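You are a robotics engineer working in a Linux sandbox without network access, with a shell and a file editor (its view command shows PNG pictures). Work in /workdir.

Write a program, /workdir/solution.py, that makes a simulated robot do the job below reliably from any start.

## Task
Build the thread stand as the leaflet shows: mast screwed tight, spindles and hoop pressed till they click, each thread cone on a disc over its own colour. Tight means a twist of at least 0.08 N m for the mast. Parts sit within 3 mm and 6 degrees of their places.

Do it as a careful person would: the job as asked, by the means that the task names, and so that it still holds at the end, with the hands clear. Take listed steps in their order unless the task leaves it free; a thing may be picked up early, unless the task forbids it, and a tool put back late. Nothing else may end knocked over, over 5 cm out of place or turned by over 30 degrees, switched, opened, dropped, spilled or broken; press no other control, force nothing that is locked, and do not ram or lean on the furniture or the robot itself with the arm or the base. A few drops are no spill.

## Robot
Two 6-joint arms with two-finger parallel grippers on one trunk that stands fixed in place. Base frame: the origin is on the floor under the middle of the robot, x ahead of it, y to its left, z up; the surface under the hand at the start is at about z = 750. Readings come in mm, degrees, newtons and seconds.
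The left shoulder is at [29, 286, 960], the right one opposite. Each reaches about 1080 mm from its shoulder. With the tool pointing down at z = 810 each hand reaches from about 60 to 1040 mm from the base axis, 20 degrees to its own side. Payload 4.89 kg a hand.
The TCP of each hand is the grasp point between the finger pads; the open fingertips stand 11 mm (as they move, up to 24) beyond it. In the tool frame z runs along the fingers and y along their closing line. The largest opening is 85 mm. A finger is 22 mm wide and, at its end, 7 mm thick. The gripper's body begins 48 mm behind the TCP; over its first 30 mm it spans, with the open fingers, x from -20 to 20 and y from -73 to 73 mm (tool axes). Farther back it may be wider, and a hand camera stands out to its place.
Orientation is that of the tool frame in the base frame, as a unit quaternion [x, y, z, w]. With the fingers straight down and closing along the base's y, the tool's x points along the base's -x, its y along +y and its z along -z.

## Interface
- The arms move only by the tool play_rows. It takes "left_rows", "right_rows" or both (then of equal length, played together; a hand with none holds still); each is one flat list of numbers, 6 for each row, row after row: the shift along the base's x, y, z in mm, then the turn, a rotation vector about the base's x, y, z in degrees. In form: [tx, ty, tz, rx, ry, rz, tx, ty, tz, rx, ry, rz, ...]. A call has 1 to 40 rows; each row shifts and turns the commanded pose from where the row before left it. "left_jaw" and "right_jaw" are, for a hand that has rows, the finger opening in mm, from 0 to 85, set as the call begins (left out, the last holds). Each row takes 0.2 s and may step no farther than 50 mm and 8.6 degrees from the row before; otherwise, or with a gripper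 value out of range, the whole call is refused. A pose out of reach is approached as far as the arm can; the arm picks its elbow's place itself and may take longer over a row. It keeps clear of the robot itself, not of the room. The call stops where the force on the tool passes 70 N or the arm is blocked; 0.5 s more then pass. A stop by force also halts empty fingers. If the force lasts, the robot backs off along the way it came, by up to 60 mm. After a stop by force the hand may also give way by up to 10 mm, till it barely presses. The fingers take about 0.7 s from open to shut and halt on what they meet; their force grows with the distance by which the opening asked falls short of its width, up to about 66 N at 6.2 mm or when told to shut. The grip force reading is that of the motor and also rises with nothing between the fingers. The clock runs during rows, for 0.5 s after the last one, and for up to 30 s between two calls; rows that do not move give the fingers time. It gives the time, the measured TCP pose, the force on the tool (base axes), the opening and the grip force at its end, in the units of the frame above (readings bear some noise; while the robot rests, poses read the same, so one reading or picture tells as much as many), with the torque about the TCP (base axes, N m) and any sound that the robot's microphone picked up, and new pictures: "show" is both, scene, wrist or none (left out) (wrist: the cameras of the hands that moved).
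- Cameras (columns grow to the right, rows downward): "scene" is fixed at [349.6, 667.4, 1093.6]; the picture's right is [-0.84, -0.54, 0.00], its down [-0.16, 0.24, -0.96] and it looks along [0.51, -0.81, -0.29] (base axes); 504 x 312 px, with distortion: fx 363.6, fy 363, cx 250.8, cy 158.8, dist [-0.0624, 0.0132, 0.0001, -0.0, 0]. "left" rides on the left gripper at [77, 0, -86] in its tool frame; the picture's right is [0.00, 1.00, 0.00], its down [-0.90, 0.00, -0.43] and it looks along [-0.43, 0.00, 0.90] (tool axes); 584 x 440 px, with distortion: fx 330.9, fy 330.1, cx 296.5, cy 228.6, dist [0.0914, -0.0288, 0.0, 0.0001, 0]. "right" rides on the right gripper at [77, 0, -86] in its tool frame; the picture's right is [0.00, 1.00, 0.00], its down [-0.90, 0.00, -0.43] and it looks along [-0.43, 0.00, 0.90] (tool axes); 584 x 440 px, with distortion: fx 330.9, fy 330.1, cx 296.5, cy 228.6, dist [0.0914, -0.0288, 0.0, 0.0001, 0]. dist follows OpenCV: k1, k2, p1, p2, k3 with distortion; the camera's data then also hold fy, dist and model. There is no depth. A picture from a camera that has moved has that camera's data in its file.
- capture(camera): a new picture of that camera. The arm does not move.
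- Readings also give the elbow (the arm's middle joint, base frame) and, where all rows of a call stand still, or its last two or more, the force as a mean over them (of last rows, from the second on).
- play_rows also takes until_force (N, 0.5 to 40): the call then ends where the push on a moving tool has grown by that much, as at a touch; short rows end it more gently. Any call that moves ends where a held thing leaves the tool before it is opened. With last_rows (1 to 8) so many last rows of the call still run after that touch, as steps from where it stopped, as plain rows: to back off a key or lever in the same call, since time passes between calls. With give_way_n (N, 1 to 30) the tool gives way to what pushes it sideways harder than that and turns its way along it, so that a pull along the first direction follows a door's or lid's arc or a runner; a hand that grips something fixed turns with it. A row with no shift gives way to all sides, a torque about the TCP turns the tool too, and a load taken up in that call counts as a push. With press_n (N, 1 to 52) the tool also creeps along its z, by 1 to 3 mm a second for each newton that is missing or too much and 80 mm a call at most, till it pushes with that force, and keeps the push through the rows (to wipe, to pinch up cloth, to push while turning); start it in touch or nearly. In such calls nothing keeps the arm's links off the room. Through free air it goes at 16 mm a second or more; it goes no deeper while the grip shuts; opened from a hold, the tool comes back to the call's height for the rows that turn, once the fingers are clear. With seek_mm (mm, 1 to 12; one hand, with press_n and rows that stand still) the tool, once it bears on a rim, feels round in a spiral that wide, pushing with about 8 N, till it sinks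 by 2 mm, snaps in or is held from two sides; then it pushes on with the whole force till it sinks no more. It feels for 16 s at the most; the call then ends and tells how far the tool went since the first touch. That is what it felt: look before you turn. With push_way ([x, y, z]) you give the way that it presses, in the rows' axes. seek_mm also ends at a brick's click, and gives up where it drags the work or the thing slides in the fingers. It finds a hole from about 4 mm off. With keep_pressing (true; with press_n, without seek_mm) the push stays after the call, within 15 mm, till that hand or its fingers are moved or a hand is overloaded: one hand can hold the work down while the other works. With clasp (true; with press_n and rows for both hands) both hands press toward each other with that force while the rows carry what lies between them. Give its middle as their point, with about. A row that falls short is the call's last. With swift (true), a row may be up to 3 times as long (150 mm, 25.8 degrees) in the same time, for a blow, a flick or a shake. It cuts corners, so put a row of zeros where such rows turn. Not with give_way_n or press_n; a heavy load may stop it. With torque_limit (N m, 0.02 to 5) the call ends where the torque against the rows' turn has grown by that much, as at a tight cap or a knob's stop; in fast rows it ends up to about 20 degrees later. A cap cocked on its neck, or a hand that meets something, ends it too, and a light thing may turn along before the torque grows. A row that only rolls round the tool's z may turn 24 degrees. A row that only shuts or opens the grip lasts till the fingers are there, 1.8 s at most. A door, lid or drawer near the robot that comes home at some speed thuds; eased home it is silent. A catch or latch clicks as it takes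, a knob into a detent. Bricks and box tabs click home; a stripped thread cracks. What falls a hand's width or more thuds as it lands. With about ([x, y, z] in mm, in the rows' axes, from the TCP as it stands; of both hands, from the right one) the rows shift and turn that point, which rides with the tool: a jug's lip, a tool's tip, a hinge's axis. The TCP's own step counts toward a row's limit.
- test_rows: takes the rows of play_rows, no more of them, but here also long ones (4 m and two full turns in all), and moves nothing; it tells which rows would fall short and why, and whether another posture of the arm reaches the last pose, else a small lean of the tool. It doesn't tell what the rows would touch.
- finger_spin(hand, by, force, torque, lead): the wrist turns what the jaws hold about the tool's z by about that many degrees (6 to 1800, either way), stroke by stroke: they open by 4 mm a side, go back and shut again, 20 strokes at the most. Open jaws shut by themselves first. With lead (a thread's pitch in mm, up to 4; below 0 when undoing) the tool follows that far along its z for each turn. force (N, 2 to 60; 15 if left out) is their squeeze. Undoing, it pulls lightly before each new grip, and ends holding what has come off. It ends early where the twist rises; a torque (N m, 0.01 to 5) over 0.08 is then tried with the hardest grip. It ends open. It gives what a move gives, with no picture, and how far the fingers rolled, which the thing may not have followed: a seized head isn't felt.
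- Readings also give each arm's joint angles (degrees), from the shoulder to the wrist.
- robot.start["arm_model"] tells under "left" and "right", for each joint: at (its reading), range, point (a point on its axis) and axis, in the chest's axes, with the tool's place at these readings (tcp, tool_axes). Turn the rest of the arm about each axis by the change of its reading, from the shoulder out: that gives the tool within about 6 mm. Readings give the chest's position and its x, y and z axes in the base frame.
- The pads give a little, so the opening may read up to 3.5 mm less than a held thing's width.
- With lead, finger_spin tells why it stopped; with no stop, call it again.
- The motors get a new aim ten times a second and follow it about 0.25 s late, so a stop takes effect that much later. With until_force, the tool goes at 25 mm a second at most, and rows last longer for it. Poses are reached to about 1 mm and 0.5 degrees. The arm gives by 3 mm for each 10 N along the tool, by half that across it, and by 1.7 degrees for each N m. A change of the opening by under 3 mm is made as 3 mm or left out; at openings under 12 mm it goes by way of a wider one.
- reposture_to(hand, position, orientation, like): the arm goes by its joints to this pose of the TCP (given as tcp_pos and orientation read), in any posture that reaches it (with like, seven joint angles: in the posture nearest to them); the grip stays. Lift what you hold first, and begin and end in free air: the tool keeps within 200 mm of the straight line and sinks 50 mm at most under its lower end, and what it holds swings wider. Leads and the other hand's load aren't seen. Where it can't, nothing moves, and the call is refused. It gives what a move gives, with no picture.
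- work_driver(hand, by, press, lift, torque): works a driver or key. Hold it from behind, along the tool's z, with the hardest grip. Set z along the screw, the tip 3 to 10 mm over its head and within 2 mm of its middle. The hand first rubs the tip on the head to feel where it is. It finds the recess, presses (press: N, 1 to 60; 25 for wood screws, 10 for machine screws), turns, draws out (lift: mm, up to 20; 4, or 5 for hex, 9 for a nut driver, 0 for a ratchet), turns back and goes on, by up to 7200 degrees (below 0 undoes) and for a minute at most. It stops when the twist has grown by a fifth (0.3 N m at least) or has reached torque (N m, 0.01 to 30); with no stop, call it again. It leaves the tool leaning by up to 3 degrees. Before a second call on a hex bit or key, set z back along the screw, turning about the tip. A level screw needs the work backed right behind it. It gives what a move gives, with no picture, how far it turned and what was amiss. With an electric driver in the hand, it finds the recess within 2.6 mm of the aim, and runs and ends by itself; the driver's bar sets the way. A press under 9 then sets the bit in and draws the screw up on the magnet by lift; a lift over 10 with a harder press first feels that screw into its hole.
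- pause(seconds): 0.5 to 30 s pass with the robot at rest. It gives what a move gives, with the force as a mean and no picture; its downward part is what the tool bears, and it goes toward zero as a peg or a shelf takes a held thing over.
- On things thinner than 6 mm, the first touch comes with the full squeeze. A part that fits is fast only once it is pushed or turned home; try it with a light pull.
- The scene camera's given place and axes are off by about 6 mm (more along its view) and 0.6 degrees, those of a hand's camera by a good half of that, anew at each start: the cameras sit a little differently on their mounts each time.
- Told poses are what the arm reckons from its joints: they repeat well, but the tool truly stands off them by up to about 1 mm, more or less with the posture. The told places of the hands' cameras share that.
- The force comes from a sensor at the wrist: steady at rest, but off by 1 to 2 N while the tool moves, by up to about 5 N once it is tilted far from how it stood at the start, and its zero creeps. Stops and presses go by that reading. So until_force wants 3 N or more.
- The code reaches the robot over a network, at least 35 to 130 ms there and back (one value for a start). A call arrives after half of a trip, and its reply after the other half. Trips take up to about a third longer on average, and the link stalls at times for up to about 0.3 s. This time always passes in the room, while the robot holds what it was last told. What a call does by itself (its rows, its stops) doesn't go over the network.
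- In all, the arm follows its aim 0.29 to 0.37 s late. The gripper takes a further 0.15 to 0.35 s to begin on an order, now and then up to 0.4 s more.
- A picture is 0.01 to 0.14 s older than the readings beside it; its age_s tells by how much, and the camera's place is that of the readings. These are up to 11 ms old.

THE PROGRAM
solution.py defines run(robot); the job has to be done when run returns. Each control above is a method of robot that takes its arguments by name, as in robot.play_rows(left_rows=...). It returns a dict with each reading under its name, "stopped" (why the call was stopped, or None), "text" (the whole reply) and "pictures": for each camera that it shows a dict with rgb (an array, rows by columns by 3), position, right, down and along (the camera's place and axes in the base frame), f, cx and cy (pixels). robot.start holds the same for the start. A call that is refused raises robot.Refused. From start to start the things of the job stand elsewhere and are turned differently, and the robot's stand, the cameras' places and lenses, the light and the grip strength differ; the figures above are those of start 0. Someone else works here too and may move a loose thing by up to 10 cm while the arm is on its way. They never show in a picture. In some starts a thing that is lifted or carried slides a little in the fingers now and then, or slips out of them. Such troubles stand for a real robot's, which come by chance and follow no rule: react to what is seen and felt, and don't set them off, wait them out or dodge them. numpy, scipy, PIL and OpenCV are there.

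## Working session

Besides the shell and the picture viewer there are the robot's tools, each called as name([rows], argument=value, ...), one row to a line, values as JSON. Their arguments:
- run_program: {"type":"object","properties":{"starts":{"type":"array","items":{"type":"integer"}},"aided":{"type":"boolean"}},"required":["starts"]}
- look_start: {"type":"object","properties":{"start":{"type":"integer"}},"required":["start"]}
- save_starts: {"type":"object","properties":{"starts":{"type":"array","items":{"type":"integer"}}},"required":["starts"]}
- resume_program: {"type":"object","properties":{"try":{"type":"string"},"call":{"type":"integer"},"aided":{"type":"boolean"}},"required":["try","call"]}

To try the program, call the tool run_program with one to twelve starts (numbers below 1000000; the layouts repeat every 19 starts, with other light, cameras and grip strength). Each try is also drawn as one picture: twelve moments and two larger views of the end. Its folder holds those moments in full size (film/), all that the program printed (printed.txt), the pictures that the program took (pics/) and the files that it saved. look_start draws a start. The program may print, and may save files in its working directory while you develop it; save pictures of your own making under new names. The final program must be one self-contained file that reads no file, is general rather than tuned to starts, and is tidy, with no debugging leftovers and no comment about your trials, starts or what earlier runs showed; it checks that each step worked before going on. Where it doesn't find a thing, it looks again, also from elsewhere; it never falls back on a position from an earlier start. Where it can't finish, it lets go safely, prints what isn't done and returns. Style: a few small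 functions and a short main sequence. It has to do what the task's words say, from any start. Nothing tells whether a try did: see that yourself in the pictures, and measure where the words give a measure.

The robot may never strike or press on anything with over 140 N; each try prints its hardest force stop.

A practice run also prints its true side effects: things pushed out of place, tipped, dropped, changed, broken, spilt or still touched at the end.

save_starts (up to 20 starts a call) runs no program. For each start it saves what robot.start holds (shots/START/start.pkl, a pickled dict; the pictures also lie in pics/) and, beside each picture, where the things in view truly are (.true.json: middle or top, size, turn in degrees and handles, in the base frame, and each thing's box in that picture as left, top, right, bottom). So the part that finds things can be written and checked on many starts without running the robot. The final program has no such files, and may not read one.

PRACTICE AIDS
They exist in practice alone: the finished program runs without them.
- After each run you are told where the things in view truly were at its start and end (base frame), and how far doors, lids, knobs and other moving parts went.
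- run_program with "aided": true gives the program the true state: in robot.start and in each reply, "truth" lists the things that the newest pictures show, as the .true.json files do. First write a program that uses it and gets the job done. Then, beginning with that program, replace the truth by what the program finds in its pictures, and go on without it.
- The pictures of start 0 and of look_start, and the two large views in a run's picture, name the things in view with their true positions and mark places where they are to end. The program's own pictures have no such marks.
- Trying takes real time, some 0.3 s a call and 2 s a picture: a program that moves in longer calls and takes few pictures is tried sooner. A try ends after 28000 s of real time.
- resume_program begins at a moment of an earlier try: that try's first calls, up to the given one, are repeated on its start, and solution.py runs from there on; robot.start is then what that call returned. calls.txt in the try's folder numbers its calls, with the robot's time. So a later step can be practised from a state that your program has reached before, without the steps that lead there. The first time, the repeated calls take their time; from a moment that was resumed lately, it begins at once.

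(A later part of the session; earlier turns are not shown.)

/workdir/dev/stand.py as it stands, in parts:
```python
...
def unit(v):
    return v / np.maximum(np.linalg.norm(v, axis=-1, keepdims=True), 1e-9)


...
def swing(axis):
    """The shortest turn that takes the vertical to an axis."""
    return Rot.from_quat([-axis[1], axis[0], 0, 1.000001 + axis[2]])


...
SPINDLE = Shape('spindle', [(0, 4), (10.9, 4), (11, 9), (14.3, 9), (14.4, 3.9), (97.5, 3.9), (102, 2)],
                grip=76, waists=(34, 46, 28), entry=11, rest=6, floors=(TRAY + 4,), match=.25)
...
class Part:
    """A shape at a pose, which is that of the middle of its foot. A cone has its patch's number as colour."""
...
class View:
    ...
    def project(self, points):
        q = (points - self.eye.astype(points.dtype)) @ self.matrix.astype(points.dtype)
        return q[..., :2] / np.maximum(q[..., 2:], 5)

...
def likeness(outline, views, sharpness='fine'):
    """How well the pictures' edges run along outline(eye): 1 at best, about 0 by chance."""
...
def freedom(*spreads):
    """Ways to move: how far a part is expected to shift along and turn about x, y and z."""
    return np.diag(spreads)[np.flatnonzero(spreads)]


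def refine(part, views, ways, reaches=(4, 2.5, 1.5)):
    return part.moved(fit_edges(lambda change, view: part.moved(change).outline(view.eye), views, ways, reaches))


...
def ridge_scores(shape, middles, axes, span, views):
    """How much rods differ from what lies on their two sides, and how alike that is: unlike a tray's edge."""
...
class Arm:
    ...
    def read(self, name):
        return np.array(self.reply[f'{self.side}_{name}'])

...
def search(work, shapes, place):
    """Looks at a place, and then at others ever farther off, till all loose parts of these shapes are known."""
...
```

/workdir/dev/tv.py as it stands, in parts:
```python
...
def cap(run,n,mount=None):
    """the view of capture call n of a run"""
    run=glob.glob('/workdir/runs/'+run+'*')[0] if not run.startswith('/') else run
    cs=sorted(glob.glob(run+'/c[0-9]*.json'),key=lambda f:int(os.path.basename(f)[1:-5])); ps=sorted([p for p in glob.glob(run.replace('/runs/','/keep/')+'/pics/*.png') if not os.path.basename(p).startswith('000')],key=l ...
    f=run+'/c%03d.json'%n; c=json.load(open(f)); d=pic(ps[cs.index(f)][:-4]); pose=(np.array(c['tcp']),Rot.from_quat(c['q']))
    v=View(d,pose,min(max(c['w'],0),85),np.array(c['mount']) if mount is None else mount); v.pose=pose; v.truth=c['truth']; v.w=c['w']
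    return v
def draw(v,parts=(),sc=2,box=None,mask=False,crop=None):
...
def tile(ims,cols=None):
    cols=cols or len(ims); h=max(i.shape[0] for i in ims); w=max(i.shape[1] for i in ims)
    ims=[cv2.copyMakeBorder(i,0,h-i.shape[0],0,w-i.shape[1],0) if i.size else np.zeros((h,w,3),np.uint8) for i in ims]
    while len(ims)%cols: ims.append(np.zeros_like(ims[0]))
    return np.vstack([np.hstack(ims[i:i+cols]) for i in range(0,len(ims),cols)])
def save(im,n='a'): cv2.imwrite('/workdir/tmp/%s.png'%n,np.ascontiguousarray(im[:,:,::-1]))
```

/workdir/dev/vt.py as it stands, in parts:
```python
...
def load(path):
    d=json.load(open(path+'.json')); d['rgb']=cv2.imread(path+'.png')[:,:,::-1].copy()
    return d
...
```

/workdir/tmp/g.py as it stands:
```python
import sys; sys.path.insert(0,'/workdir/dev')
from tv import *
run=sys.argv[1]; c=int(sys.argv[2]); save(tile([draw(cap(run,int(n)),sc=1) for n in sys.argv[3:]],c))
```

run_program(starts=[171,172,173,174,175,176,177,178], aided=true)

```text
start 171: the program ran to its end; ended at 2017 s after 800 calls; force stops 1, the hardest at 70 N; side effects: none; picture: runs/036_start171/film.png
truly, at the start (base frame, mm): thread stand base middle [826.0, -34.0, 768.0], turned -79.0 degrees; cone disc middle [650.0, 268.0, 763.0], turned -90.0 degrees; purple thread cone middle [877.0, 200.0, 792.0], turned -90.0 degrees; cone disc middle [650.0, 200.0, 763.0], turned -90.0 degrees; yellow thread cone middle [805.0, 268.0, 792.0], turned -90.0 degrees; cone disc middle [635.0, 126.0, 763.0], turned 176.0 degrees; green thread cone middle [877.0, 132.0, 792.0], turned -90.0 degrees; cone disc middle [712.0, 277.0, 763.0], turned -155.0 degrees; cream thread cone middle [805.0, 132.0, 792.0], turned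 -90.0 degrees; cone disc middle [722.0, 200.0, 763.0], turned -90.0 degrees; red thread cone middle [860.0, 283.0, 792.0], turned 86.0 degrees; cone disc middle [722.0, 132.0, 763.0], turned -90.0 degrees; blue thread cone middle [805.0, 200.0, 792.0], turned -90.0 degrees; spindle middle [765.0, -200.0, 813.0], turned -90.0 degrees; spindle middle [765.0, -250.0, 813.0], turned -90.0 degrees; spindle middle [765.0, -300.0, 813.0], turned -90.0 degrees
truly, at the end (base frame, mm): thread stand base middle [728.0, -30.0, 768.0], turned -76.0 degrees; cone disc middle [774.0, 15.0, 786.0], turned 76.0 degrees; purple thread cone middle [665.0, -13.0, 826.0], turned -96.0 degrees; cone disc middle [712.0, 33.0, 786.0], turned -178.0 degrees; yellow thread cone middle [720.0, -4.0, 785.0], turned -78.0 degrees; cone disc middle [789.0, -48.0, 786.0], turned -156.0 degrees; green thread cone middle [877.0, 132.0, 792.0], turned -90.0 degrees; cone disc middle [666.0, -12.0, 786.0], turned 82.0 degrees; cream thread cone middle [789.0, -48.0, 826.0], turned -85.0 degrees; cone disc middle [744.0, -92.0, 786.0], turned -117.0 degrees; red thread cone middle [775.0, 16.0, 826.0], turned 162.0 degrees; cone disc middle [682.0, -75.0, 786.0], turned -90.0 degrees; blue thread cone middle [712.0, 33.0, 826.0], turned 166.0 degrees; spindle middle [789.0, -47.0, 817.0], turned -113.0 degrees; spindle middle [682.0, -74.0, 817.0], turned -45.0 degrees; spindle middle [744.0, -92.0, 817.0], turned -116.0 degrees
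t846 Trouble: the disc slipped out of the fingers.
t898 Trouble: the disc slipped out of the fingers.
t1077 Trouble: the hand met something on its way to the cone.
t1132 Trouble: the cone slipped out of the fingers.
t1280 Trouble: the cone slipped out of the fingers.
t1480 Trouble: there is no cone to be had.
t1656 Trouble: there is no cone to be had.
t1834 Trouble: there is no cone to be had.
t2009 Trouble: there is no cone to be had.
t2009 Not mounted: cone, cone, hoop.

start 172: the program ran to its end; ended at 1468 s after 557 calls; force stops 0; side effects: none; picture: runs/036_start172/film.png
truly, at the start (base frame, mm): thread stand base middle [718.0, 33.0, 768.0], turned -91.0 degrees; cone disc middle [547.0, 325.0, 763.0], turned -90.0 degrees; purple thread cone middle [756.0, 258.0, 792.0], turned 3.0 degrees; cone disc middle [546.0, 257.0, 763.0], turned -90.0 degrees; yellow thread cone middle [689.0, 343.0, 792.0], turned -72.0 degrees; cone disc middle [546.0, 189.0, 763.0], turned -90.0 degrees; green thread cone middle [773.0, 188.0, 792.0], turned -90.0 degrees; cone disc middle [619.0, 325.0, 763.0], turned -90.0 degrees; cream thread cone middle [701.0, 189.0, 792.0], turned -90.0 degrees; cone disc middle [618.0, 257.0, 763.0], turned -90.0 degrees; red thread cone middle [774.0, 324.0, 792.0], turned -90.0 degrees; cone disc middle [618.0, 189.0, 763.0], turned -90.0 degrees; blue thread cone middle [682.0, 277.0, 792.0], turned -113.0 degrees; spindle middle [661.0, -150.0, 813.0], turned -90.0 degrees; spindle middle [661.0, -200.0, 813.0], turned -90.0 degrees; spindle middle [661.0, -250.0, 813.0], turned -90.0 degrees
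truly, at the end (base frame, mm): thread stand base middle [718.0, 33.0, 768.0], turned -91.0 degrees; cone disc middle [662.0, 66.0, 786.0], turned 160.0 degrees; purple thread cone middle [663.0, 66.0, 826.0], turned -28.0 degrees; cone disc middle [719.0, 97.0, 786.0], turned 134.0 degrees; yellow thread cone middle [661.0, 2.0, 825.0], turned -134.0 degrees; cone disc middle [774.0, 64.0, 786.0], turned -79.0 degrees; green thread cone middle [717.0, -32.0, 825.0], turned -2.0 degrees; cone disc middle [772.0, 0.0, 786.0], turned -30.0 degrees; cream thread cone middle [773.0, -1.0, 826.0], turned -119.0 degrees; cone disc middle [716.0, -31.0, 786.0], turned -46.0 degrees; red thread cone middle [772.0, 64.0, 826.0], turned -101.0 degrees; cone disc middle [661.0, 2.0, 786.0], turned -105.0 degrees; blue thread cone middle [717.0, 97.0, 826.0], turned -8.0 degrees; spindle middle [773.0, 64.0, 817.0], turned -151.0 degrees; spindle middle [718.0, 97.0, 817.0], turned 0.0 degrees; spindle middle [663.0, 66.0, 817.0], turned -71.0 degrees
t809 Trouble: the disc slipped out of the fingers.
t919 Trouble: the cone slipped out of the fingers.
t977 Trouble: the fingers did not get hold of the cone.
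t1238 Trouble: the cone slipped out of the fingers.
t1374 Trouble: the hoop slipped out of the fingers.
t1459 The stand is built.

start 173: the program ran to its end; ended at 1925 s after 620 calls; force stops 1, the hardest at 70 N; side effects: none; picture: runs/036_start173/film.png
truly, at the start (base frame, mm): thread stand base middle [719.0, -100.0, 768.0], turned 3.0 degrees; cone disc middle [550.0, 218.0, 763.0], turned -90.0 degrees; purple thread cone middle [777.0, 150.0, 792.0], turned -90.0 degrees; cone disc middle [550.0, 150.0, 763.0], turned -90.0 degrees; yellow thread cone middle [705.0, 218.0, 792.0], turned -90.0 degrees; cone disc middle [555.0, 68.0, 763.0], turned 12.0 degrees; green thread cone middle [825.0, 3.0, 768.0], turned 9.0 degrees; cone disc middle [622.0, 218.0, 763.0], turned -90.0 degrees; cream thread cone middle [705.0, 82.0, 792.0], turned -90.0 degrees; cone disc middle [622.0, 150.0, 763.0], turned -90.0 degrees; red thread cone middle [777.0, 218.0, 792.0], turned -90.0 degrees; cone disc middle [622.0, 82.0, 763.0], turned -90.0 degrees; blue thread cone middle [699.0, 141.0, 792.0], turned 92.0 degrees; spindle middle [665.0, -250.0, 813.0], turned -90.0 degrees; spindle middle [665.0, -300.0, 813.0], turned -90.0 degrees; spindle middle [665.0, -350.0, 813.0], turned -90.0 degrees
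truly, at the end (base frame, mm): thread stand base middle [672.0, -99.0, 768.0], turned -2.0 degrees; cone disc middle [736.0, -101.0, 786.0], turned 160.0 degrees; purple thread cone middle [776.0, 149.0, 792.0], turned -89.0 degrees; cone disc middle [643.0, -43.0, 786.0], turned 43.0 degrees; yellow thread cone middle [703.0, 215.0, 792.0], turned -89.0 degrees; cone disc middle [707.0, -45.0, 786.0], turned -148.0 degrees; green thread cone middle [825.0, 3.0, 768.0], turned 9.0 degrees; cone disc middle [547.0, 30.0, 760.0], turned -19.0 degrees; cream thread cone middle [705.0, 79.0, 792.0], turned -89.0 degrees; cone disc middle [609.0, -96.0, 786.0], turned 106.0 degrees; red thread cone middle [775.0, 217.0, 792.0], turned -89.0 degrees; cone disc middle [638.0, -153.0, 786.0], turned -31.0 degrees; blue thread cone middle [698.0, 138.0, 792.0], turned 93.0 degrees; spindle middle [707.0, -45.0, 817.0], turned -72.0 degrees; spindle middle [736.0, -102.0, 817.0], turned -92.0 degrees; spindle middle [643.0, -43.0, 817.0], turned -116.0 degrees
t793 Trouble: the disc slipped out of the fingers.
t869 Trouble: the hand met something on its way to the disc.
t962 Trouble: the disc slipped out of the fingers.
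t1016 Trouble: the disc slipped out of the fingers.
t1128 Trouble: the disc slipped out of the fingers.
t1172 Trouble: the fingers did not get hold of the disc.
t1325 Trouble: the disc had to be slid out.
t1415 Trouble: the disc had to be slid out.
t1483 Trouble: the disc had to be slid out.
t1543 Trouble: the disc had to be slid out.
t1604 Trouble: the disc had to be slid out.
t1664 Trouble: the disc had to be slid out.
t1726 Trouble: the disc had to be slid out.
t1787 Trouble: the disc had to be slid out.
t1849 Trouble: the disc had to be slid out.
t1913 Trouble: the disc had to be slid out.
t1913 Not mounted: disc, cone, cone, cone, cone, cone, cone, hoop.

start 174: the program ran to its end; ended at 3610 s after 800 calls; force stops 0; side effects: cream cone on the floor; picture: runs/036_start174/film.png
truly, at the start (base frame, mm): thread stand base middle [814.0, -95.0, 768.0], turned -92.0 degrees; cone disc middle [650.0, 218.0, 763.0], turned -90.0 degrees; purple thread cone middle [877.0, 150.0, 792.0], turned -90.0 degrees; cone disc middle [633.0, 153.0, 763.0], turned -110.0 degrees; yellow thread cone middle [800.0, 249.0, 792.0], turned -14.0 degrees; cone disc middle [650.0, 82.0, 763.0], turned -90.0 degrees; green thread cone middle [877.0, 82.0, 792.0], turned -90.0 degrees; cone disc middle [722.0, 218.0, 763.0], turned -90.0 degrees; cream thread cone middle [805.0, 82.0, 792.0], turned -90.0 degrees; cone disc middle [722.0, 150.0, 763.0], turned -90.0 degrees; red thread cone middle [877.0, 218.0, 792.0], turned -90.0 degrees; cone disc middle [740.0, 88.0, 763.0], turned 64.0 degrees; blue thread cone middle [818.0, 189.0, 792.0], turned -5.0 degrees; spindle middle [765.0, -250.0, 813.0], turned -90.0 degrees; spindle middle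 [765.0, -300.0, 813.0], turned -90.0 degrees; spindle middle [765.0, -350.0, 813.0], turned -90.0 degrees
truly, at the end (base frame, mm): thread stand base middle [679.0, -89.0, 768.0], turned -95.0 degrees; cone disc middle [736.0, -62.0, 786.0], turned 117.0 degrees; purple thread cone middle [877.0, 150.0, 792.0], turned -90.0 degrees; cone disc middle [730.0, -126.0, 786.0], turned 113.0 degrees; yellow thread cone middle [800.0, 249.0, 792.0], turned -14.0 degrees; cone disc middle [684.0, -25.0, 786.0], turned 171.0 degrees; green thread cone middle [877.0, 82.0, 792.0], turned -90.0 degrees; cone disc middle [626.0, -53.0, 786.0], turned 139.0 degrees; cone disc middle [621.0, -116.0, 786.0], turned 37.0 degrees; red thread cone middle [877.0, 218.0, 792.0], turned -90.0 degrees; cone disc middle [673.0, -153.0, 786.0], turned 148.0 degrees; blue thread cone middle [818.0, 189.0, 792.0], turned -5.0 degrees; spindle middle [684.0, -25.0, 817.0], turned -45.0 degrees; spindle middle [730.0, -126.0, 817.0], turned -126.0 degrees; spindle middle [736.0, -62.0, 817.0], turned -115.0 degrees; spindle middle [673.0, -153.0, 817.0], turned -45.0 degrees
t908 Trouble: the disc slipped out of the fingers.
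t960 Trouble: the disc slipped out of the fingers.
t1046 Trouble: the cone slipped out of the fingers.
t1183 Trouble: the fingers did not get hold of the cone.
t1318 Trouble: the cone slipped out of the fingers.
t1420 Trouble: the right hand met something.
t1881 Trouble: the cone is not where it was.
t1980 Trouble: the cone is not where it was.
t2426 Trouble: there is no cone to be had.
t2903 Trouble: there is no cone to be had.
t3032 Trouble: the cone is not where it was.
t3132 Trouble: the cone is not where it was.
t3578 Trouble: there is no cone to be had.
^^^^
  File "/workdir/dev/harness.py", line 31, in play_rows
    return play(**kw)
  File "/workdir/dev/harness.py", line 40, in call
    if r['clock']>CONF.get('limit',3000): raise RuntimeError('cut off')
                                          ^^^^^^^^^^^^^^^^^^^^^^^^^^^^^
RuntimeError: cut off

start 175: the program ran to its end; ended at 1459 s after 572 calls; force stops 0; side effects: none; picture: runs/036_start175/film.png
truly, at the start (base frame, mm): thread stand base middle [753.0, 63.0, 768.0], turned 170.0 degrees; cone disc middle [605.0, 411.0, 760.0], turned -95.0 degrees; purple thread cone middle [827.0, 300.0, 792.0], turned -90.0 degrees; cone disc middle [600.0, 300.0, 763.0], turned -90.0 degrees; yellow thread cone middle [760.0, 381.0, 792.0], turned -160.0 degrees; cone disc middle [600.0, 232.0, 763.0], turned -90.0 degrees; green thread cone middle [827.0, 232.0, 792.0], turned -90.0 degrees; cone disc middle [672.0, 368.0, 763.0], turned -90.0 degrees; cream thread cone middle [755.0, 232.0, 792.0], turned -90.0 degrees; cone disc middle [672.0, 300.0, 763.0], turned -90.0 degrees; red thread cone middle [827.0, 368.0, 792.0], turned -90.0 degrees; cone disc middle [668.0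, 219.0, 763.0], turned 13.0 degrees; blue thread cone middle [766.0, 297.0, 792.0], turned 24.0 degrees; spindle middle [715.0, -100.0, 813.0], turned -90.0 degrees; spindle middle [715.0, -150.0, 813.0], turned -90.0 degrees; spindle middle [715.0, -200.0, 813.0], turned -90.0 degrees
truly, at the end (base frame, mm): thread stand base middle [701.0, 62.0, 768.0], turned 171.0 degrees; cone disc middle [724.0, 2.0, 786.0], turned -95.0 degrees; purple thread cone middle [742.0, 111.0, 826.0], turned -179.0 degrees; cone disc middle [741.0, 111.0, 786.0], turned 139.0 degrees; yellow thread cone middle [677.0, 120.0, 826.0], turned 74.0 degrees; cone disc middle [764.0, 51.0, 786.0], turned 156.0 degrees; green thread cone middle [636.0, 71.0, 826.0], turned -75.0 degrees; cone disc middle [661.0, 11.0, 786.0], turned -81.0 degrees; cream thread cone middle [662.0, 12.0, 826.0], turned -43.0 degrees; cone disc middle [638.0, 71.0, 786.0], turned -130.0 degrees; red thread cone middle [723.0, 5.0, 826.0], turned -19.0 degrees; cone disc middle [678.0, 121.0, 786.0], turned -39.0 degrees; blue thread cone middle [764.0, 52.0, 825.0], turned 26.0 degrees; spindle middle [764.0, 52.0, 817.0], turned -98.0 degrees; spindle middle [741.0, 111.0, 817.0], turned 52.0 degrees; spindle middle [678.0, 121.0, 817.0], turned 31.0 degrees
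t697 Trouble: the disc slipped out of the fingers.
t777 Trouble: the disc slipped out of the fingers.
t1031 Trouble: the cone slipped out of the fingers.
t1110 Trouble: the cone slipped out of the fingers.
t1259 Trouble: the cone slipped out of the fingers.
t1348 Trouble: the hoop slipped out of the fingers.
t1450 The stand is built.

start 176: the program ran to its end; ended at 3608 s after 1193 calls; force stops 0; side effects: none; picture: runs/036_start176/film.png
truly, at the start (base frame, mm): thread stand base middle [725.0, -41.0, 768.0], turned -4.0 degrees; cone disc middle [628.0, 311.0, 760.0], turned -24.0 degrees; purple thread cone middle [877.0, 200.0, 792.0], turned -90.0 degrees; cone disc middle [650.0, 200.0, 763.0], turned -90.0 degrees; yellow thread cone middle [788.0, 290.0, 792.0], turned 162.0 degrees; cone disc middle [650.0, 132.0, 763.0], turned -90.0 degrees; green thread cone middle [877.0, 132.0, 792.0], turned -90.0 degrees; cone disc middle [722.0, 268.0, 763.0], turned -90.0 degrees; cream thread cone middle [805.0, 132.0, 792.0], turned -90.0 degrees; cone disc middle [722.0, 200.0, 763.0], turned -90.0 degrees; red thread cone middle [877.0, 268.0, 792.0], turned -90.0 degrees; cone disc middle [722.0, 132.0, 763.0], turned -90.0 degrees; blue thread cone middle [805.0, 200.0, 792.0], turned -90.0 degrees; spindle middle [765.0, -200.0, 813.0], turned -90.0 degrees; spindle middle [765.0, -250.0, 813.0], turned -90.0 degrees; spindle middle [765.0, -300.0, 813.0], turned -90.0 degrees
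truly, at the end (base frame, mm): thread stand base middle [725.0, -41.0, 768.0], turned -4.0 degrees; cone disc middle [628.0, 311.0, 760.0], turned -24.0 degrees; purple thread cone middle [877.0, 200.0, 792.0], turned -90.0 degrees; cone disc middle [650.0, 200.0, 763.0], turned -90.0 degrees; yellow thread cone middle [788.0, 290.0, 792.0], turned 162.0 degrees; cone disc middle [650.0, 132.0, 763.0], turned -90.0 degrees; green thread cone middle [877.0, 132.0, 792.0], turned -90.0 degrees; cone disc middle [722.0, 268.0, 763.0], turned -90.0 degrees; cream thread cone middle [805.0, 132.0, 792.0], turned -90.0 degrees; cone disc middle [722.0, 200.0, 763.0], turned -90.0 degrees; red thread cone middle [877.0, 268.0, 792.0], turned -90.0 degrees; cone disc middle [722.0, 132.0, 763.0], turned -90.0 degrees; blue thread cone middle [805.0, 200.0, 792.0], turned -90.0 degrees; spindle middle [851.0, -34.0, 765.0], turned 109.0 degrees; spindle middle [789.0, -45.0, 817.0], turned -103.0 degrees; spindle middle [761.0, 12.0, 817.0], turned -74.0 degrees
t450 Trouble: the spindle is not on its seat.
t1229 Trouble: the spindle is not where it was.
t1284 Trouble: the hand met something on its way to the spindle.
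t1354 Trouble: the right hand did not get to its place: None.
t2632 Trouble: there is no spindle to be had.
t3547 Trouble: the spindle is not where it was.
^^^^
  File "/workdir/dev/harness.py", line 31, in play_rows
    return play(**kw)
  File "/workdir/dev/harness.py", line 40, in call
    if r['clock']>CONF.get('limit',3000): raise RuntimeError('cut off')
                                          ^^^^^^^^^^^^^^^^^^^^^^^^^^^^^
RuntimeError: cut off

start 177: the program ran to its end; ended at 1923 s after 728 calls; force stops 0; side effects: none; picture: runs/036_start177/film.png
truly, at the start (base frame, mm): thread stand base middle [827.0, 61.0, 768.0], turned -86.0 degrees; cone disc middle [650.0, 368.0, 763.0], turned -90.0 degrees; purple thread cone middle [877.0, 300.0, 792.0], turned -90.0 degrees; cone disc middle [650.0, 300.0, 763.0], turned -90.0 degrees; yellow thread cone middle [788.0, 365.0, 792.0], turned -116.0 degrees; cone disc middle [650.0, 232.0, 763.0], turned -90.0 degrees; green thread cone middle [877.0, 232.0, 792.0], turned -90.0 degrees; cone disc middle [722.0, 368.0, 763.0], turned -90.0 degrees; cream thread cone middle [805.0, 232.0, 792.0], turned -90.0 degrees; cone disc middle [722.0, 300.0, 763.0], turned -90.0 degrees; red thread cone middle [877.0, 368.0, 792.0], turned -90.0 degrees; cone disc middle [722.0, 232.0, 763.0], turned -90.0 degrees; blue thread cone middle [800.0, 288.0, 792.0], turned -96.0 degrees; spindle middle [764.0, -101.0, 813.0], turned -89.0 degrees; spindle middle [765.0, -151.0, 813.0], turned -89.0 degrees; spindle middle [766.0, -201.0, 813.0], turned -89.0 degrees
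truly, at the end (base frame, mm): thread stand base middle [705.0, 57.0, 768.0], turned -87.0 degrees; cone disc middle [701.0, 121.0, 786.0], turned 100.0 degrees; purple thread cone middle [878.0, 300.0, 792.0], turned -90.0 degrees; cone disc middle [758.0, 92.0, 786.0], turned 47.0 degrees; yellow thread cone middle [789.0, 365.0, 792.0], turned -116.0 degrees; cone disc middle [763.0, 29.0, 786.0], turned -100.0 degrees; green thread cone middle [878.0, 232.0, 792.0], turned -90.0 degrees; cone disc middle [709.0, -7.0, 786.0], turned -38.0 degrees; cream thread cone middle [763.0, 29.0, 826.0], turned -128.0 degrees; cone disc middle [651.0, 21.0, 786.0], turned -101.0 degrees; red thread cone middle [759.0, 92.0, 826.0], turned 43.0 degrees; cone disc middle [647.0, 86.0, 786.0], turned -152.0 degrees; spindle middle [762.0, 29.0, 817.0], turned -25.0 degrees; spindle middle [702.0, 122.0, 817.0], turned -45.0 degrees; spindle middle [648.0, 86.0, 817.0], turned -26.0 degrees; spindle middle [651.0, 21.0, 817.0], turned -56.0 degrees
t781 Trouble: the disc slipped out of the fingers.
t832 Trouble: the disc slipped out of the fingers.
t1100 Trouble: the cone slipped out of the fingers.
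t1187 Trouble: the cone slipped out of the fingers.
t1392 Trouble: there is no cone to be had.
t1565 Trouble: there is no cone to be had.
t1744 Trouble: there is no cone to be had.
t1914 Trouble: there is no cone to be had.
t1914 Not mounted: cone, cone, cone, cone, hoop.

start 178: the program ran to its end; ended at 2152 s after 685 calls; force stops 0; side effects: none; picture: runs/036_start178/film.png
truly, at the start (base frame, mm): thread stand base middle [787.0, 30.0, 768.0], turned -92.0 degrees; cone disc middle [600.0, 318.0, 763.0], turned -90.0 degrees; purple thread cone middle [815.0, 251.0, 792.0], turned -157.0 degrees; cone disc middle [600.0, 250.0, 763.0], turned -90.0 degrees; yellow thread cone middle [747.0, 374.0, 790.0], turned 69.0 degrees; cone disc middle [600.0, 182.0, 763.0], turned -90.0 degrees; green thread cone middle [827.0, 182.0, 792.0], turned -90.0 degrees; cone disc middle [672.0, 318.0, 763.0], turned -90.0 degrees; cream thread cone middle [755.0, 182.0, 792.0], turned -90.0 degrees; cone disc middle [672.0, 250.0, 763.0], turned -90.0 degrees; red thread cone middle [827.0, 318.0, 792.0], turned -90.0 degrees; cone disc middle [672.0, 182.0, 763.0], turned -90.0 degrees; blue thread cone middle [755.0, 250.0, 792.0], turned -90.0 degrees; spindle middle [715.0, -150.0, 813.0], turned -90.0 degrees; spindle middle [715.0, -200.0, 813.0], turned -90.0 degrees; spindle middle [715.0, -250.0, 813.0], turned -90.0 degrees
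truly, at the end (base frame, mm): thread stand base middle [727.0, 43.0, 768.0], turned -75.0 degrees; cone disc middle [600.0, 318.0, 763.0], turned -90.0 degrees; purple thread cone middle [815.0, 251.0, 792.0], turned -157.0 degrees; cone disc middle [600.0, 250.0, 763.0], turned -90.0 degrees; yellow thread cone middle [747.0, 374.0, 790.0], turned 69.0 degrees; cone disc middle [600.0, 182.0, 763.0], turned -90.0 degrees; green thread cone middle [827.0, 182.0, 792.0], turned -90.0 degrees; cone disc middle [672.0, 318.0, 763.0], turned -90.0 degrees; cream thread cone middle [729.0, 197.0, 792.0], turned -90.0 degrees; cone disc middle [672.0, 250.0, 763.0], turned -90.0 degrees; red thread cone middle [827.0, 318.0, 792.0], turned -90.0 degrees; cone disc middle [672.0, 182.0, 763.0], turned -90.0 degrees; blue thread cone middle [755.0, 250.0, 792.0], turned -90.0 degrees; spindle middle [757.0, 95.0, 771.0], turned -20.0 degrees; spindle middle [772.0, 89.0, 817.0], turned -135.0 degrees; spindle middle [710.0, 105.0, 817.0], turned 158.0 degrees
t467 Trouble: the spindle slipped out of the fingers.
t579 Trouble: the spindle had to be slid out.
t778 Trouble: the spindle had to be slid out.
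t933 Trouble: the spindle is not where it was.
t1115 Trouble: the spindle had to be slid out.
t1238 Trouble: the spindle is not where it was.
t1420 Trouble: the spindle had to be slid out.
t1732 Trouble: the fingers did not get hold of the spindle.
t1872 Trouble: the fingers did not get hold of the spindle.
t2084 Trouble: the spindle had to be slid out.
t2090 Trouble: the right hand did not get to its place: None.
t2093 Trouble: the right hand did not get to its place: None.
t2096 Trouble: the right hand did not get to its place: None.
t2100 Trouble: the right hand did not get to its place: None.
t2103 Trouble: the right hand did not get to its place: None.
t2107 Trouble: the right hand did not get to its place: None.
t2110 Trouble: the right hand did not get to its place: None.
t2113 Trouble: the right hand did not get to its place: None.
t2116 Trouble: the right hand did not get to its place: None.
t2116 Not mounted: spindle, disc, disc, disc, disc, disc, disc, cone, cone, cone, cone, cone, cone, hoop.
t2119 Trouble: the right hand did not get to its place: None.
t2122 Trouble: the right hand did not get to its place: None.
t2125 Trouble: the right hand did not get to its place: None.
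t2128 Trouble: the right hand did not get to its place: None.
t2131 Trouble: the right hand did not get to its place: None.
t2134 Trouble: the right hand did not get to its place: None.
t2137 Trouble: the right hand did not get to its place: None.
t2140 Trouble: the right hand did not get to its place: None.
t2143 Trouble: the right hand did not get to its place: None.
t2146 Trouble: the right hand did not get to its place: None.
t2149 Trouble: the right hand did not get to its place: None.
t2152 Trouble: the right hand did not get to its place: None.
```

```bash
cd /workdir; dev/keep 036; dev/v '036_start176' 'not on its seat' 0 24 0 175; echo; dev/v '036_start178' 'slipped' 0 8 0 175
```

```text
2.7G	/workdir/keep
lower False 
 #107 t409 r rows=6 [789.8 -44.9 869.1] h43 l0 F [0.2 -0.5 1.4] w 8.1 36.7 
 #108 t410 r uf=5 rows=7 [789.8 -45.0 869.1] h43 l0 F [0.5 -0.5 1.0] w 8.1 37.0 ["row 3: touch; the commanded pose now lies on the row's line, as far along as the tool got"]
 #109 t417 r press_n=16.7 rows=32 [790.0 -44.5 868.9] h43 l0 F [-0.3 -0.2 16.8] w 8.1 35.9 
 #110 t418 r rows=3 [789.9 -44.7 868.9] h43 l0 F [1.5 0.2 6.1] w 8.1 37.4 
 #111 t420 r rows=3 [787.8 -42.7 869.0] h43 l0 F [1.5 -0.1 4.0] w 8.1 37.1 
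 #112 t421 r rows=3 [791.3 -46.4 868.8] h43 l1 F [-0.2 1.4 4.5] w 8.1 36.7 
 #113 t422 r rows=3 [790.6 -45.4 869.0] h43 l0 F [1.8 -1.2 6.0] w 8.1 36.6 
is_caught False 
lower False 
 #114 t424 r rows=6 [787.8 -43.4 868.9] h43 l1 F [-0.3 -0.3 0.2] w 8.1 36.7 
 #115 t425 r uf=5 rows=7 [787.8 -43.4 868.8] h44 l1 F [0.4 -0.7 1.2] w 8.1 36.9 ["row 3: touch; the commanded pose now lies on the row's line, as far along as the tool got"]
 #116 t432 r press_n=16.6 rows=32 [788.3 -43.3 868.7] h44 l1 F [-1.8 0.7 16.6] w 8.1 36.9 
 #117 t434 r rows=3 [787.9 -43.4 868.7] h44 l1 F [0.7 0.2 5.6] w 8.1 36.3 
 #118 t435 r rows=3 [785.9 -41.7 868.8] h44 l0 F [2.2 -1.5 4.8] w 8.1 37.1 
 #119 t436 r rows=3 [788.5 -44.5 868.5] h44 l1 F [-1.5 3.5 5.4] w 8.1 36.9 
 #120 t438 r rows=3 [787.4 -43.7 868.7] h44 l0 F [0.6 0.9 7.1] w 8.1 37.1 
is_caught True 
lower True 
 #121 t439 r rows=3 [787.5 -43.6 868.7] h44 l1 F [0.6 0.5 3.4] w 8.1 36.5 
 #122 t441 r rows=6 jaw=23.8 [787.5 -43.5 867.3] h44 l1 F [0.8 -0.4 0.3] w 23.6 0.1 
 #123 t443 r rows=6 [787.3 -43.4 937.2] h44 l1 F [0.1 -0.2 -0.7] w 23.6 0.1 
 #124 t446 r rows=11 jaw=0.0 [789.1 -45.0 922.3] h-4 l0 F [-0.1 -0.3 0.4] w 0.0 29.8 
 #125 t450 r uf=5 rows=14 [789.4 -45.1 888.6] h-4 l0 F [0.1 -0.2 0.5] w 0.0 29.7 
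PRINT Trouble: the spindle is not on its seat.

#118 recheck spindle[715.8 -148.6 762.0] l0 h0 err[0.8 1.4 0.0] d[-0.0 -0.1] m0.66 
 #119 t459 r rows=6 jaw=0.0 [715.9 -148.8 851.2] h-4 l0 F [0.0 -1.9 0.4] w 8.0 43.8 
 #120 t461 r uf=12 rows=6 [715.8 -148.6 864.7] h-4 l0 F [-0.3 0.1 -0.1] w 8.0 43.6 
 #121 t464 r rows=7 [716.1 -148.7 895.1] h-4 l0 F [0.4 0.0 -0.1] w 8.0 43.2 
#122 fit_load n1 gain 0.00 d[0.0 1.5 0.0] sw0.0 [0.66, 0.29, 0.53] spindle[716.1 -147.2 805.9] l0 h0 err[1.1 1.8 -0.1] 
 #123 t467 r rows=20 [779.9 13.3 955.1] h32 l0 F [-0.3 -0.6 0.8] w 0.0 35.0 ['heard: thud', 'row 11: the held thing left the tool']
PRINT Trouble: the spindle slipped out of the fingers.
```

```bash
cd /workdir; dev/v '036_start176' 'not on its seat' 0 58 -25 175 | head -34; grep -E '^lying_rods|^settle_rod|PRINT|^plan' runs/036_start176/log.txt | cut -c1-220 | sed 's/  */ /g' | sed -n 4,14p
```

```text
 #81 t206 r rows=6 [725.5 -41.9 994.5] h-123 l0 F [-0.2 -0.2 0.1] w 31.6 0.1 
 #82 t211 r rows=21 jaw=31.6 [725.2 -40.3 1015.6] h0 l0 F [0.0 0.4 0.1] w 31.6 0.0 
 #83 t215 r uf=5 rows=18 [725.9 -39.9 945.9] h0 l0 F [-0.4 0.5 -0.7] w 31.6 0.1 
 #84 t217 r rows=6 jaw=7.6 [725.9 -40.2 946.0] h0 l0 F [-0.5 -1.6 0.1] w 16.1 26.6 
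 #85 t281 r fing by=1800 force=20 torque=0.1 lead=1.2 [725.1 -40.6 942.9] h-130 l1 F [0.6 -0.8 -0.2] w 24.8 0.0 ['fingers rolled: 1030.0', 'strokes: 7']
 #86 t342 r fing by=1800 force=20 torque=0.1 lead=1.2 [725.5 -40.2 939.6] h-130 l1 F [0.1 0.1 0.4] w 24.8 0.0 ['fingers rolled: 900.0', 'strokes: 6']
 #87 t367 r fing by=1800 force=20 torque=0.1 lead=1.2 [725.1 -40.4 939.4] h-9 l0 F [1.0 -0.3 0.8] w 24.8 0.0 ['fingers rolled: 109.0', 'strokes: 3', 'stopped: the twist at the
 #88 t369 r rows=6 jaw=40.8 [725.1 -40.4 939.4] h-9 l0 F [1.2 -0.2 0.6] w 40.9 0.0 
 #89 t371 r rows=6 [725.1 -40.6 1009.1] h-9 l0 F [0.7 0.6 0.3] w 40.9 0.1 
plan spindle[765.3 -200.2 762.0] l0 h-0 err[0.3 -0.2 0.0] -> right held [-0.0 0.0 88.5] t0 
 #90 t374 r rows=12 jaw=23.8 [765.5 -200.6 920.5] h-43 l0 F [0.8 -0.5 0.3] w 23.9 0.0 
#91 recheck spindle[765.1 -200.6 762.0] l0 h-0 err[0.1 -0.6 0.0] d[-0.2 -0.4] m0.56 
 #92 t379 r uf=5 rows=20 [765.2 -200.6 851.2] h-43 l0 F [0.6 0.6 -0.3] w 23.9 0.1 
#93 recheck spindle[765.0 -200.9 762.0] l0 h-0 err[0.0 -0.9 0.0] d[-0.1 -0.2] m0.68 
 #94 t381 r rows=6 jaw=0.0 [765.2 -200.6 851.2] h-44 l0 F [-0.2 0.3 -0.3] w 8.1 36.7 
 #95 t383 r uf=12 rows=6 [765.4 -201.0 865.0] h-44 l0 F [0.8 -0.1 -0.2] w 8.1 36.7 
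 #96 t385 r rows=7 [765.0 -200.7 895.3] h-44 l0 F [0.5 0.9 -0.6] w 8.1 36.5 
#97 fit_load n1 gain 0.00 d[0.3 -1.0 -0.0] sw0.2 [0.69, 0.21, 0.61] spindle[764.2 -201.2 806.1] l0 h-1 err[0.3 -1.3 0.1] 
 #98 t391 r rows=20 [789.2 -44.9 886.4] h44 l0 F [1.0 -0.3 0.4] w 8.1 36.8 
#99 fit_load n1 gain 0.00 d[1.0 -1.0 1.0] sw0.8 [0.64, 0.3, 0.51] spindle[789.7 -46.4 796.2] l1 h87 err[0.9 0.2 -0.8] 
check_base True base[725.2 -41.4 750.0] l0 h-4 err[0.2 -0.4 0.0] m0.73 
hover rest [789.0 -45.5 861.2] (0.7s)
 #100 t393 r rows=6 [789.1 -46.4 871.5] h43 l0 F [0.5 0.2 -0.7] w 8.1 36.5 
 #101 t395 r uf=5 rows=8 [788.8 -46.0 869.4] h43 l0 F [0.4 -1.4 0.5] w 8.1 37.0 ["row 4: touch; the commanded pose now lies on the row's line, as far along as the tool got"]
 #102 t402 r press_n=16.7 rows=32 [789.6 -45.2 869.3] h43 l0 F [-1.2 0.5 16.3] w 8.1 37.3 
 #103 t403 r rows=3 [789.4 -45.2 869.3] h43 l0 F [0.3 -0.5 5.9] w 8.1 36.7 
 #104 t404 r rows=3 [786.9 -43.1 869.1] h43 l0 F [1.5 -1.6 3.6] w 8.1 36.6 
 #105 t406 r rows=3 [790.3 -47.2 869.1] h43 l0 F [-0.7 1.4 5.7] w 8.1 36.9 
 #106 t407 r rows=3 [789.5 -46.2 869.1] h43 l0 F [1.7 -1.7 6.4] w 8.1 36.7 
is_caught False 
lying_rods spindle[683.5 97.8 753.9] l90 h0 err[-116.5 131.8 -11.1] | spindle[822.8 -67.1 753.9] l90 h0 err[ 14.6 -5.4 -11.1] | spindle[623.5 97.8 753.9] l90 h0 err[-176.5 131.8 -11.1] | spindle[993.9 -63.3 753.9]
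settle_rod spindle[805.1 95.1 773.7] l102 h-0 err[-95.8 130.0 -1.7] m0.18[-0.15, -0.62, 0.08] axis[-0.98, 0.02, -0.2] (6.0s)
settle_rod spindle[806.1 -50.9 785.4] l109 h-0 err[ 1.2 -3.0 3.7] m0.33[0.0, 0.36, 0.12] axis[0.9, 0.27, -0.33] (5.8s)
settle_rod spindle[600.8 95.5 759.6] l91 h-0 err[-199.2 129.8 -6.3] m0.29[0.09, -0.38, 0.04] axis[1.0, 0.01, -0.02] (6.1s)
settle_rod spindle[1021.1 92.8 758.3] l90 h0 err[163.6 76.3 -6.4] m0.28[-0.12, -0.33, -0.19] axis[-0.13, -0.99, 0.01] (5.9s)
settle_rod spindle[1001.4 -73.8 758.0] l88 h0 err[142.5 -90.2 -5.0] m0.26[-0.22, -0.33, -0.33] axis[-0.16, -0.99, 0.04] (6.3s)
lying_rods spindle[695.0 93.3 768.7] l100 h0 err[-105.8 129.9 -5.1] | spindle[822.4 -67.5 753.9] l90 h0 err[ 14.2 -5.7 -11.1] | spindle[999.0 12.5 768.4] l65 h0 err[194.2 48.9 24.9] | spindle[1002.6 9.0 753.9
settle_rod spindle[809.5 95.1 771.2] l100 h-0 err[-91.7 130.5 -2.9] m0.18[-0.17, -0.62, 0.1] axis[-0.98, 0.03, -0.18] (5.9s)
settle_rod spindle[807.3 -55.3 785.0] l107 h-0 err[ 1.3 -2.8 4.7] m0.31[-0.04, 0.31, 0.05] axis[0.88, 0.36, -0.3] (5.8s)
settle_rod spindle[1000.5 26.0 760.4] l55 h1 err[190.0 50.4 24.9] m0.35[0.63, -0.16, 0.13] axis[0.79, -0.19, 0.58] (7.6s)
settle_rod spindle[1022.3 124.9 760.6] l92 h-1 err[166.6 108.1 -6.0] m0.36[-0.02, -0.3, -0.25] axis[-0.09, -1.0, -0.03] (6.5s)
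```

```bash
cd /workdir; cat > tmp/s1.py <<'E'
import glob,re,numpy as np
rows=[]
for f in sorted(glob.glob('/workdir/runs/0[23]*/log.txt')):
    L=open(f).read().split('\n'); base=None; shape=None
    for i,l in enumerate(L):
        m=re.match(r'check_base True base\[ *(\S+) +(\S+)',l)
        if m: base=np.array([float(m[1]),float(m[2])])
        m=re.match(r'fit_load .*\] (\w+)\[',l)
        if m: shape=m[1]
        m=re.match(r'hover rest \[ *(\S+) +(\S+) +(\S+?)\]',l)
        if m and shape=='spindle' and i+3<len(L):
            n=re.search(r'until_force=5.*?\[ *(\S+) +(\S+) +(\S+?)\] h(\S+) l(\S+)',L[i+2])
            if not n: continue
            p=np.array([float(n[k]) for k in (1,2,3)]); h=np.radians(float(n[4])); d=base-p[:2]
            res=next((x for x in L[i:i+30] if x.startswith('lower')),'')
            rows.append((f.split('/')[3],-d@[np.cos(h),np.sin(h)],d@[-np.sin(h),np.cos(h)],p[2]-float(m[3]),float(n[5]),res.split()[1] if res else '?',p[2]))
print(len(rows)); H=np.array([r[3] for r in rows]); print(np.histogram(H,np.arange(-7,12))[0])
A=np.array([np.degrees(np.arctan2(abs(r[2]),r[1])) for r in rows])
for a in range(0,180,10):
    k=(A>=a)&(A<a+10)
    if k.any(): print(a,k.sum(),np.round(np.percentile(H[k],[0,50,90,100]),1),sum(r[5]=='False' for r,x in zip(rows,k) if x))
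for r in rows:
    if r[3]>6.5 or r[5]=='False': print(r[0],np.round(r[1:5],1),r[5:])
E
python3 tmp/s1.py; dev/py tmp/g.py 036_start176 2 97 99
```

```text
194
[ 2  2  0  0  0  4 46 32 41 42  3 14  5  1  1  1  0  0]
20 1 [-5.8 -5.8 -5.8 -5.8] 1
30 2 [2.2 3.9 5.3 5.7] 1
40 83 [-1.3  1.7  4.4  8.2] 2
50 3 [-6.1 -6.   1.   2.7] 3
120 8 [-6.1  2.9  4.9  4.9] 3
130 93 [-1.4  1.2  2.6  6. ] 0
140 3 [-0.4  0.2  1.4  1.7] 0
170 1 [7.3 7.3 7.3 7.3] 0
022_start110 [-38.4 -51.2  -0.5   3. ] ('False', np.float64(866.9))
022_start110 [-68.8   6.    7.3  21. ] ('True', np.float64(865.3))
022_start110 [38.7 53.3  2.7 10. ] ('False', np.float64(861.9))
022_start110 [38.1 54.7 -6.1  5. ] ('False', np.float64(870.7))
022_start110 [38.7 56.6 -6.   4. ] ('False', np.float64(868.3))
025_start1020 [48.4 42.2  5.9  0. ] ('False', np.float64(866.8))
025_start1020 [ 55.3 -32.3   5.7   0. ] ('False', np.float64(866.8))
026_start146 [-41.1  49.2   4.9   0. ] ('False', np.float64(865.8))
035_start161 [-40.4 -48.9  -6.1   0. ] ('False', np.float64(863.9))
035_start161 [ 55.9 -30.7  -5.8   0. ] ('False', np.float64(866.2))
036_start176 [43.4 46.7  8.2  0. ] ('False', np.float64(869.4))
```

View /workdir/tmp/a.png

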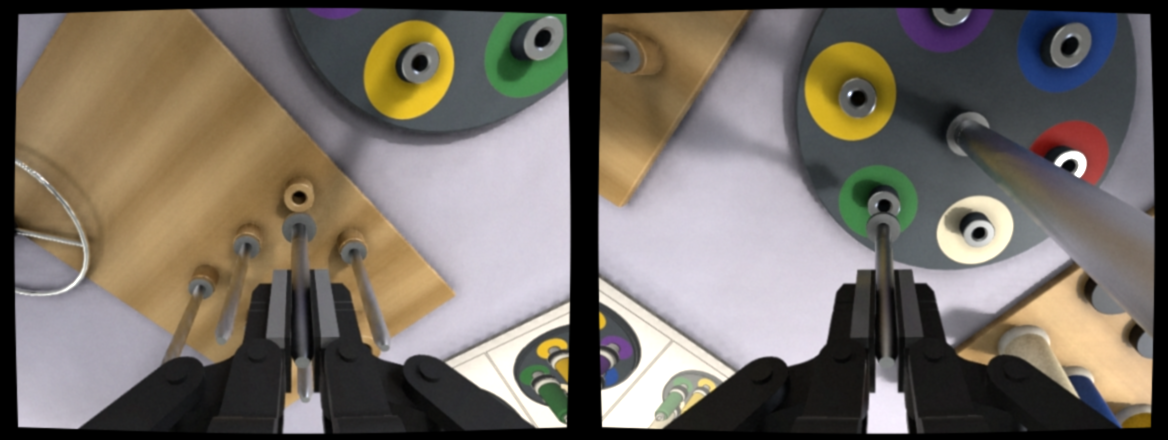

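```bash
cd /workdir; cat > tmp/s2.py <<'E'
import glob,re,numpy as np
rows=[]
def P(l):
    n=re.search(r'\[ *(\S+) +(\S+) +(\S+?)\] h(\S+) l(\S+) F \[ *(\S+) +(\S+) +(\S+?)\]',l); v=[float(x) for x in n.groups()]; return np.array(v[:3]),np.radians(v[3]),np.array(v[5:])
for f in sorted(glob.glob('/workdir/runs/0[23]*/log.txt')):
    L=open(f).read().split('\n')
    for i,l in enumerate(L):
        m=re.match(r'hover rest \[ *(\S+) +(\S+) +(\S+?)\]',l)
        if m: z=float(m[3])
        if l.startswith('is_caught'):
            a,b,c=map(P,L[i-3:i]); s=np.array([-np.sin(a[1]),np.cos(a[1]),0])
            ok=next((('snap' in x) for x in L[i:i+40] if 'snap' in x or 'PRINT' in x or 'lower False' in x),None)
            rows.append((ok,(b[2]-a[2])@s,a[2][2],b[2][2],a[0][2]-z,(a[0]-b[0])@s,f.split('/')[3]))
R=np.array([r[1:6] for r in rows if r[0]]); print(len(R)); np.set_printoptions(precision=1,suppress=True)
print(np.percentile(R,[0,2,10,50,90,100],axis=0))
for r in rows:
    if not r[0]: print(r[0],np.array(r[1:6]),r[6])
E
python3 tmp/s2.py
```

```text
72
[[ 4.2 -4.6 -4.7 -8.7  1.9]
 [ 6.  -4.3 -3.5 -4.6  2. ]
 [ 6.6 -1.3 -1.1 -2.5  2.2]
 [ 7.8  2.   1.6 -1.9  2.7]
 [ 8.8  4.3  3.7 -0.4  3.1]
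 [ 9.8  8.3  5.3  5.5  4.8]]
False [ 2.1  2.9  2.9 -0.4  5.6] 022_start110
False [ 2.1  2.8  3.3 -0.7  4.9] 022_start110
False [ 1.9  2.5  3.6 -0.7  5.6] 022_start110
False [ 3.4  4.5  3.8 -1.   5.5] 022_start110
False [1.4 1.6 3.  2.7 6.4] 022_start110
False [2.2 1.7 1.5 2.3 6.1] 022_start110
False [0.5 1.3 0.6 2.2 6.2] 022_start110
False [1.7 3.5 0.5 1.5 5.5] 022_start110
False [ 0.4  1.1  1.  -9.9  6.6] 022_start110
False [1.9 3.3 0.3 5.9 5.6] 025_start1020
False [3.  4.3 4.5 5.6 5.7] 025_start1020
False [3.6 4.2 4.5 5.8 5. ] 025_start1020
False [3.6 2.8 3.1 5.4 5.1] 025_start1020
False [5.  4.5 3.2 5.2 3.7] 025_start1020
False [3.2 2.7 4.5 4.7 4.7] 026_start146
False [ 0.5 -0.9 -0.7  4.1  6.4] 026_start146
False [3.7 3.6 5.7 7.9 5.3] 036_start176
False [2.3 4.  4.5 7.8 5.1] 036_start176
False [6.2 4.8 5.4 7.6 3.8] 036_start176
```

```bash
cd /workdir; dev/v '036_start176' 'settle_rod spindle\[806.1' 0 8 0 100; grep -c . runs/036_start176/log.txt; grep -E '^settle_rod' runs/036_start176/log.txt | sed 's/  */ /g' | awk '/err\[ ?-?[0-9]\.[0-9] -?[0-9]\.[0-9] /' | cut -c1-160;  python3 -c "
import json;print([t for t in json.load(open('/workdir/runs/036_start176/'+sorted(__import__('glob').glob('/workdir/runs/036_start176/c15*.json'))[0].split('/')[-1]))['truth'] if t['name']=='spindle'])"
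```

```text
 #144 t507 r rows=21 jaw=85.0 [834.1 2.2 908.0] h-70 l4 F [0.5 -0.1 -0.5] w 85.2 0.1 
#145  #146 t512 r rows=21 jaw=85.0 [719.9 -40.0 945.8] h0 l19 F [-0.5 -1.4 0.4] w 85.2 0.0 
#147  #148 t515 r rows=10 jaw=85.0 [794.0 -77.3 916.1] h-0 l17 F [0.2 0.8 -0.3] w 85.2 0.0 
#149  #150 t520 r rows=17 jaw=85.0 [847.7 -87.3 908.1] h70 l4 F [0.5 -0.9 0.3] w 85.2 0.1 
#151 settle_rod spindle[806.1 -50.9 785.4] l109 h-0 err[1.2 -3.0 3.7] m0.33[0.0, 0.36, 0.12] axis[0.9, 0.
1535
settle_rod spindle[806.1 -50.9 785.4] l109 h-0 err[ 1.2 -3.0 3.7] m0.33[0.0, 0.36, 0.12] axis[0.9, 0.27, -0.33] (5.8s)
settle_rod spindle[807.3 -55.3 785.0] l107 h-0 err[ 1.3 -2.8 4.7] m0.31[-0.04, 0.31, 0.05] axis[0.88, 0.36, -0.3] (5.8s)
settle_rod spindle[807.0 -53.2 785.2] l109 h-0 err[ 1.6 -3.6 3.6] m0.32[-0.03, 0.27, 0.17] axis[0.89, 0.31, -0.33] (6.2s)
settle_rod spindle[806.1 -50.9 785.2] l109 h0 err[ 1.3 -2.9 3.6] m0.33[0.0, 0.33, 0.11] axis[0.91, 0.27, -0.32] (6.5s)
settle_rod spindle[804.8 -50.0 787.0] l110 h1 err[-0.1 -3.2 4.5] m0.36[0.05, 0.41, 0.11] axis[0.91, 0.25, -0.34] (7.4s)
settle_rod spindle[806.0 -60.8 779.1] l105 h-1 err[ 0.7 -8.5 0.7] m0.32[0.08, 0.3, 0.12] axis[0.9, 0.36, -0.26] (6.0s)
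settle_rod spindle[806.0 -50.8 785.2] l109 h-0 err[ 1.1 -2.8 3.7] m0.34[0.04, 0.38, 0.09] axis[0.91, 0.27, -0.33] (5.8s)
settle_rod spindle[805.0 -52.0 786.7] l110 h0 err[-0.1 -4.2 4.3] m0.32[-0.04, 0.27, 0.23] axis[0.9, 0.27, -0.34] (5.1s)
settle_rod spindle[806.1 -52.2 788.4] l111 h0 err[ 0.7 -4.4 5.1] m0.32[0.02, 0.38, 0.14] axis[0.89, 0.27, -0.36] (5.3s)
settle_rod spindle[805.0 -60.0 779.8] l106 h-2 err[-0.1 -8.6 1.0] m0.29[0.04, 0.26, 0.15] axis[0.9, 0.34, -0.27] (5.6s)
settle_rod spindle[806.4 -53.6 781.5] l106 h0 err[ 1.1 -1.8 2.6] m0.35[0.03, 0.29, -0.1] axis[0.9, 0.35, -0.27] (6.1s)
[{'name': 'spindle', 'centre': [851.0, -34.0, 765.0], 'size': [18.0, 18.0, 102.0], 'yaw': 109.0, 'tilt': 103, 'foot_top_z': [744.0, 785.0]}, {'name': 'spindle', 'centre': [765.0, -250.0, 813.0], 'size': [18.0, 18.0, 102.0], 'yaw': -90.0, 'tilt': 0, 'foot_top_z': [762.0, 864.0]}, {'name': 'spindle', 'centre': [765.0, -300.0, 813.0], 'size': [18.0, 18.0, 102.0], 'yaw': -90.0, 'tilt': 0, 'foot_top_z': [762.0, 864.0]}]
```

```bash
cd /workdir; cat > tmp/q.py <<'E'
import sys; sys.path.insert(0,'/workdir/dev')
from tv import *
vs=[cap('036_start176',n) for n in (145,147,149,151)]
ax=unit(np.array([np.cos(np.radians(19))*.974,np.sin(np.radians(19))*.974,-.225]))
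t=Part(SPINDLE,np.array([851,-34,765.])-51*ax,swing(ax)); f=Part(SPINDLE,[806.1,-50.9,785.4],swing(unit(np.array([.9,.27,-.33]))))
r=refine(t,vs,freedom(2,2,2,3,3,3),(2.5,1.5))
for p in (t,r,f): print(p.foot,p.axis,likeness(p.outline,vs),[round(float(likeness(p.outline,[v])),2) for v in vs],ridge_scores(SPINDLE,[p.middle],[p.axis],71,vs))
def crop(v,ps):
    c=v.project(t.middle); return draw(v,ps,sc=2,crop=(max(c[0]-80,0),max(c[1]-80,0),c[0]+80,c[1]+80))
save(tile([crop(v,[]) for v in vs]+[crop(v,[t]) for v in vs],4))
E
dev/py tmp/q.py
```

```text
[804.02 -50.18 776.48] [ 0.92  0.32 -0.23] 0.33939650347547196 [0.3, 0.07, 0.46, 0.47] [0.06]
[804.91 -50.71 777.01] [ 0.92  0.32 -0.23] 0.3655512314149862 [0.39, 0.07, 0.49, 0.44] [0.05]
[806.1 -50.9 785.4] [ 0.9   0.27 -0.33] 0.28478013145458286 [0.44, 0.04, 0.34, 0.26] [0.05]
```

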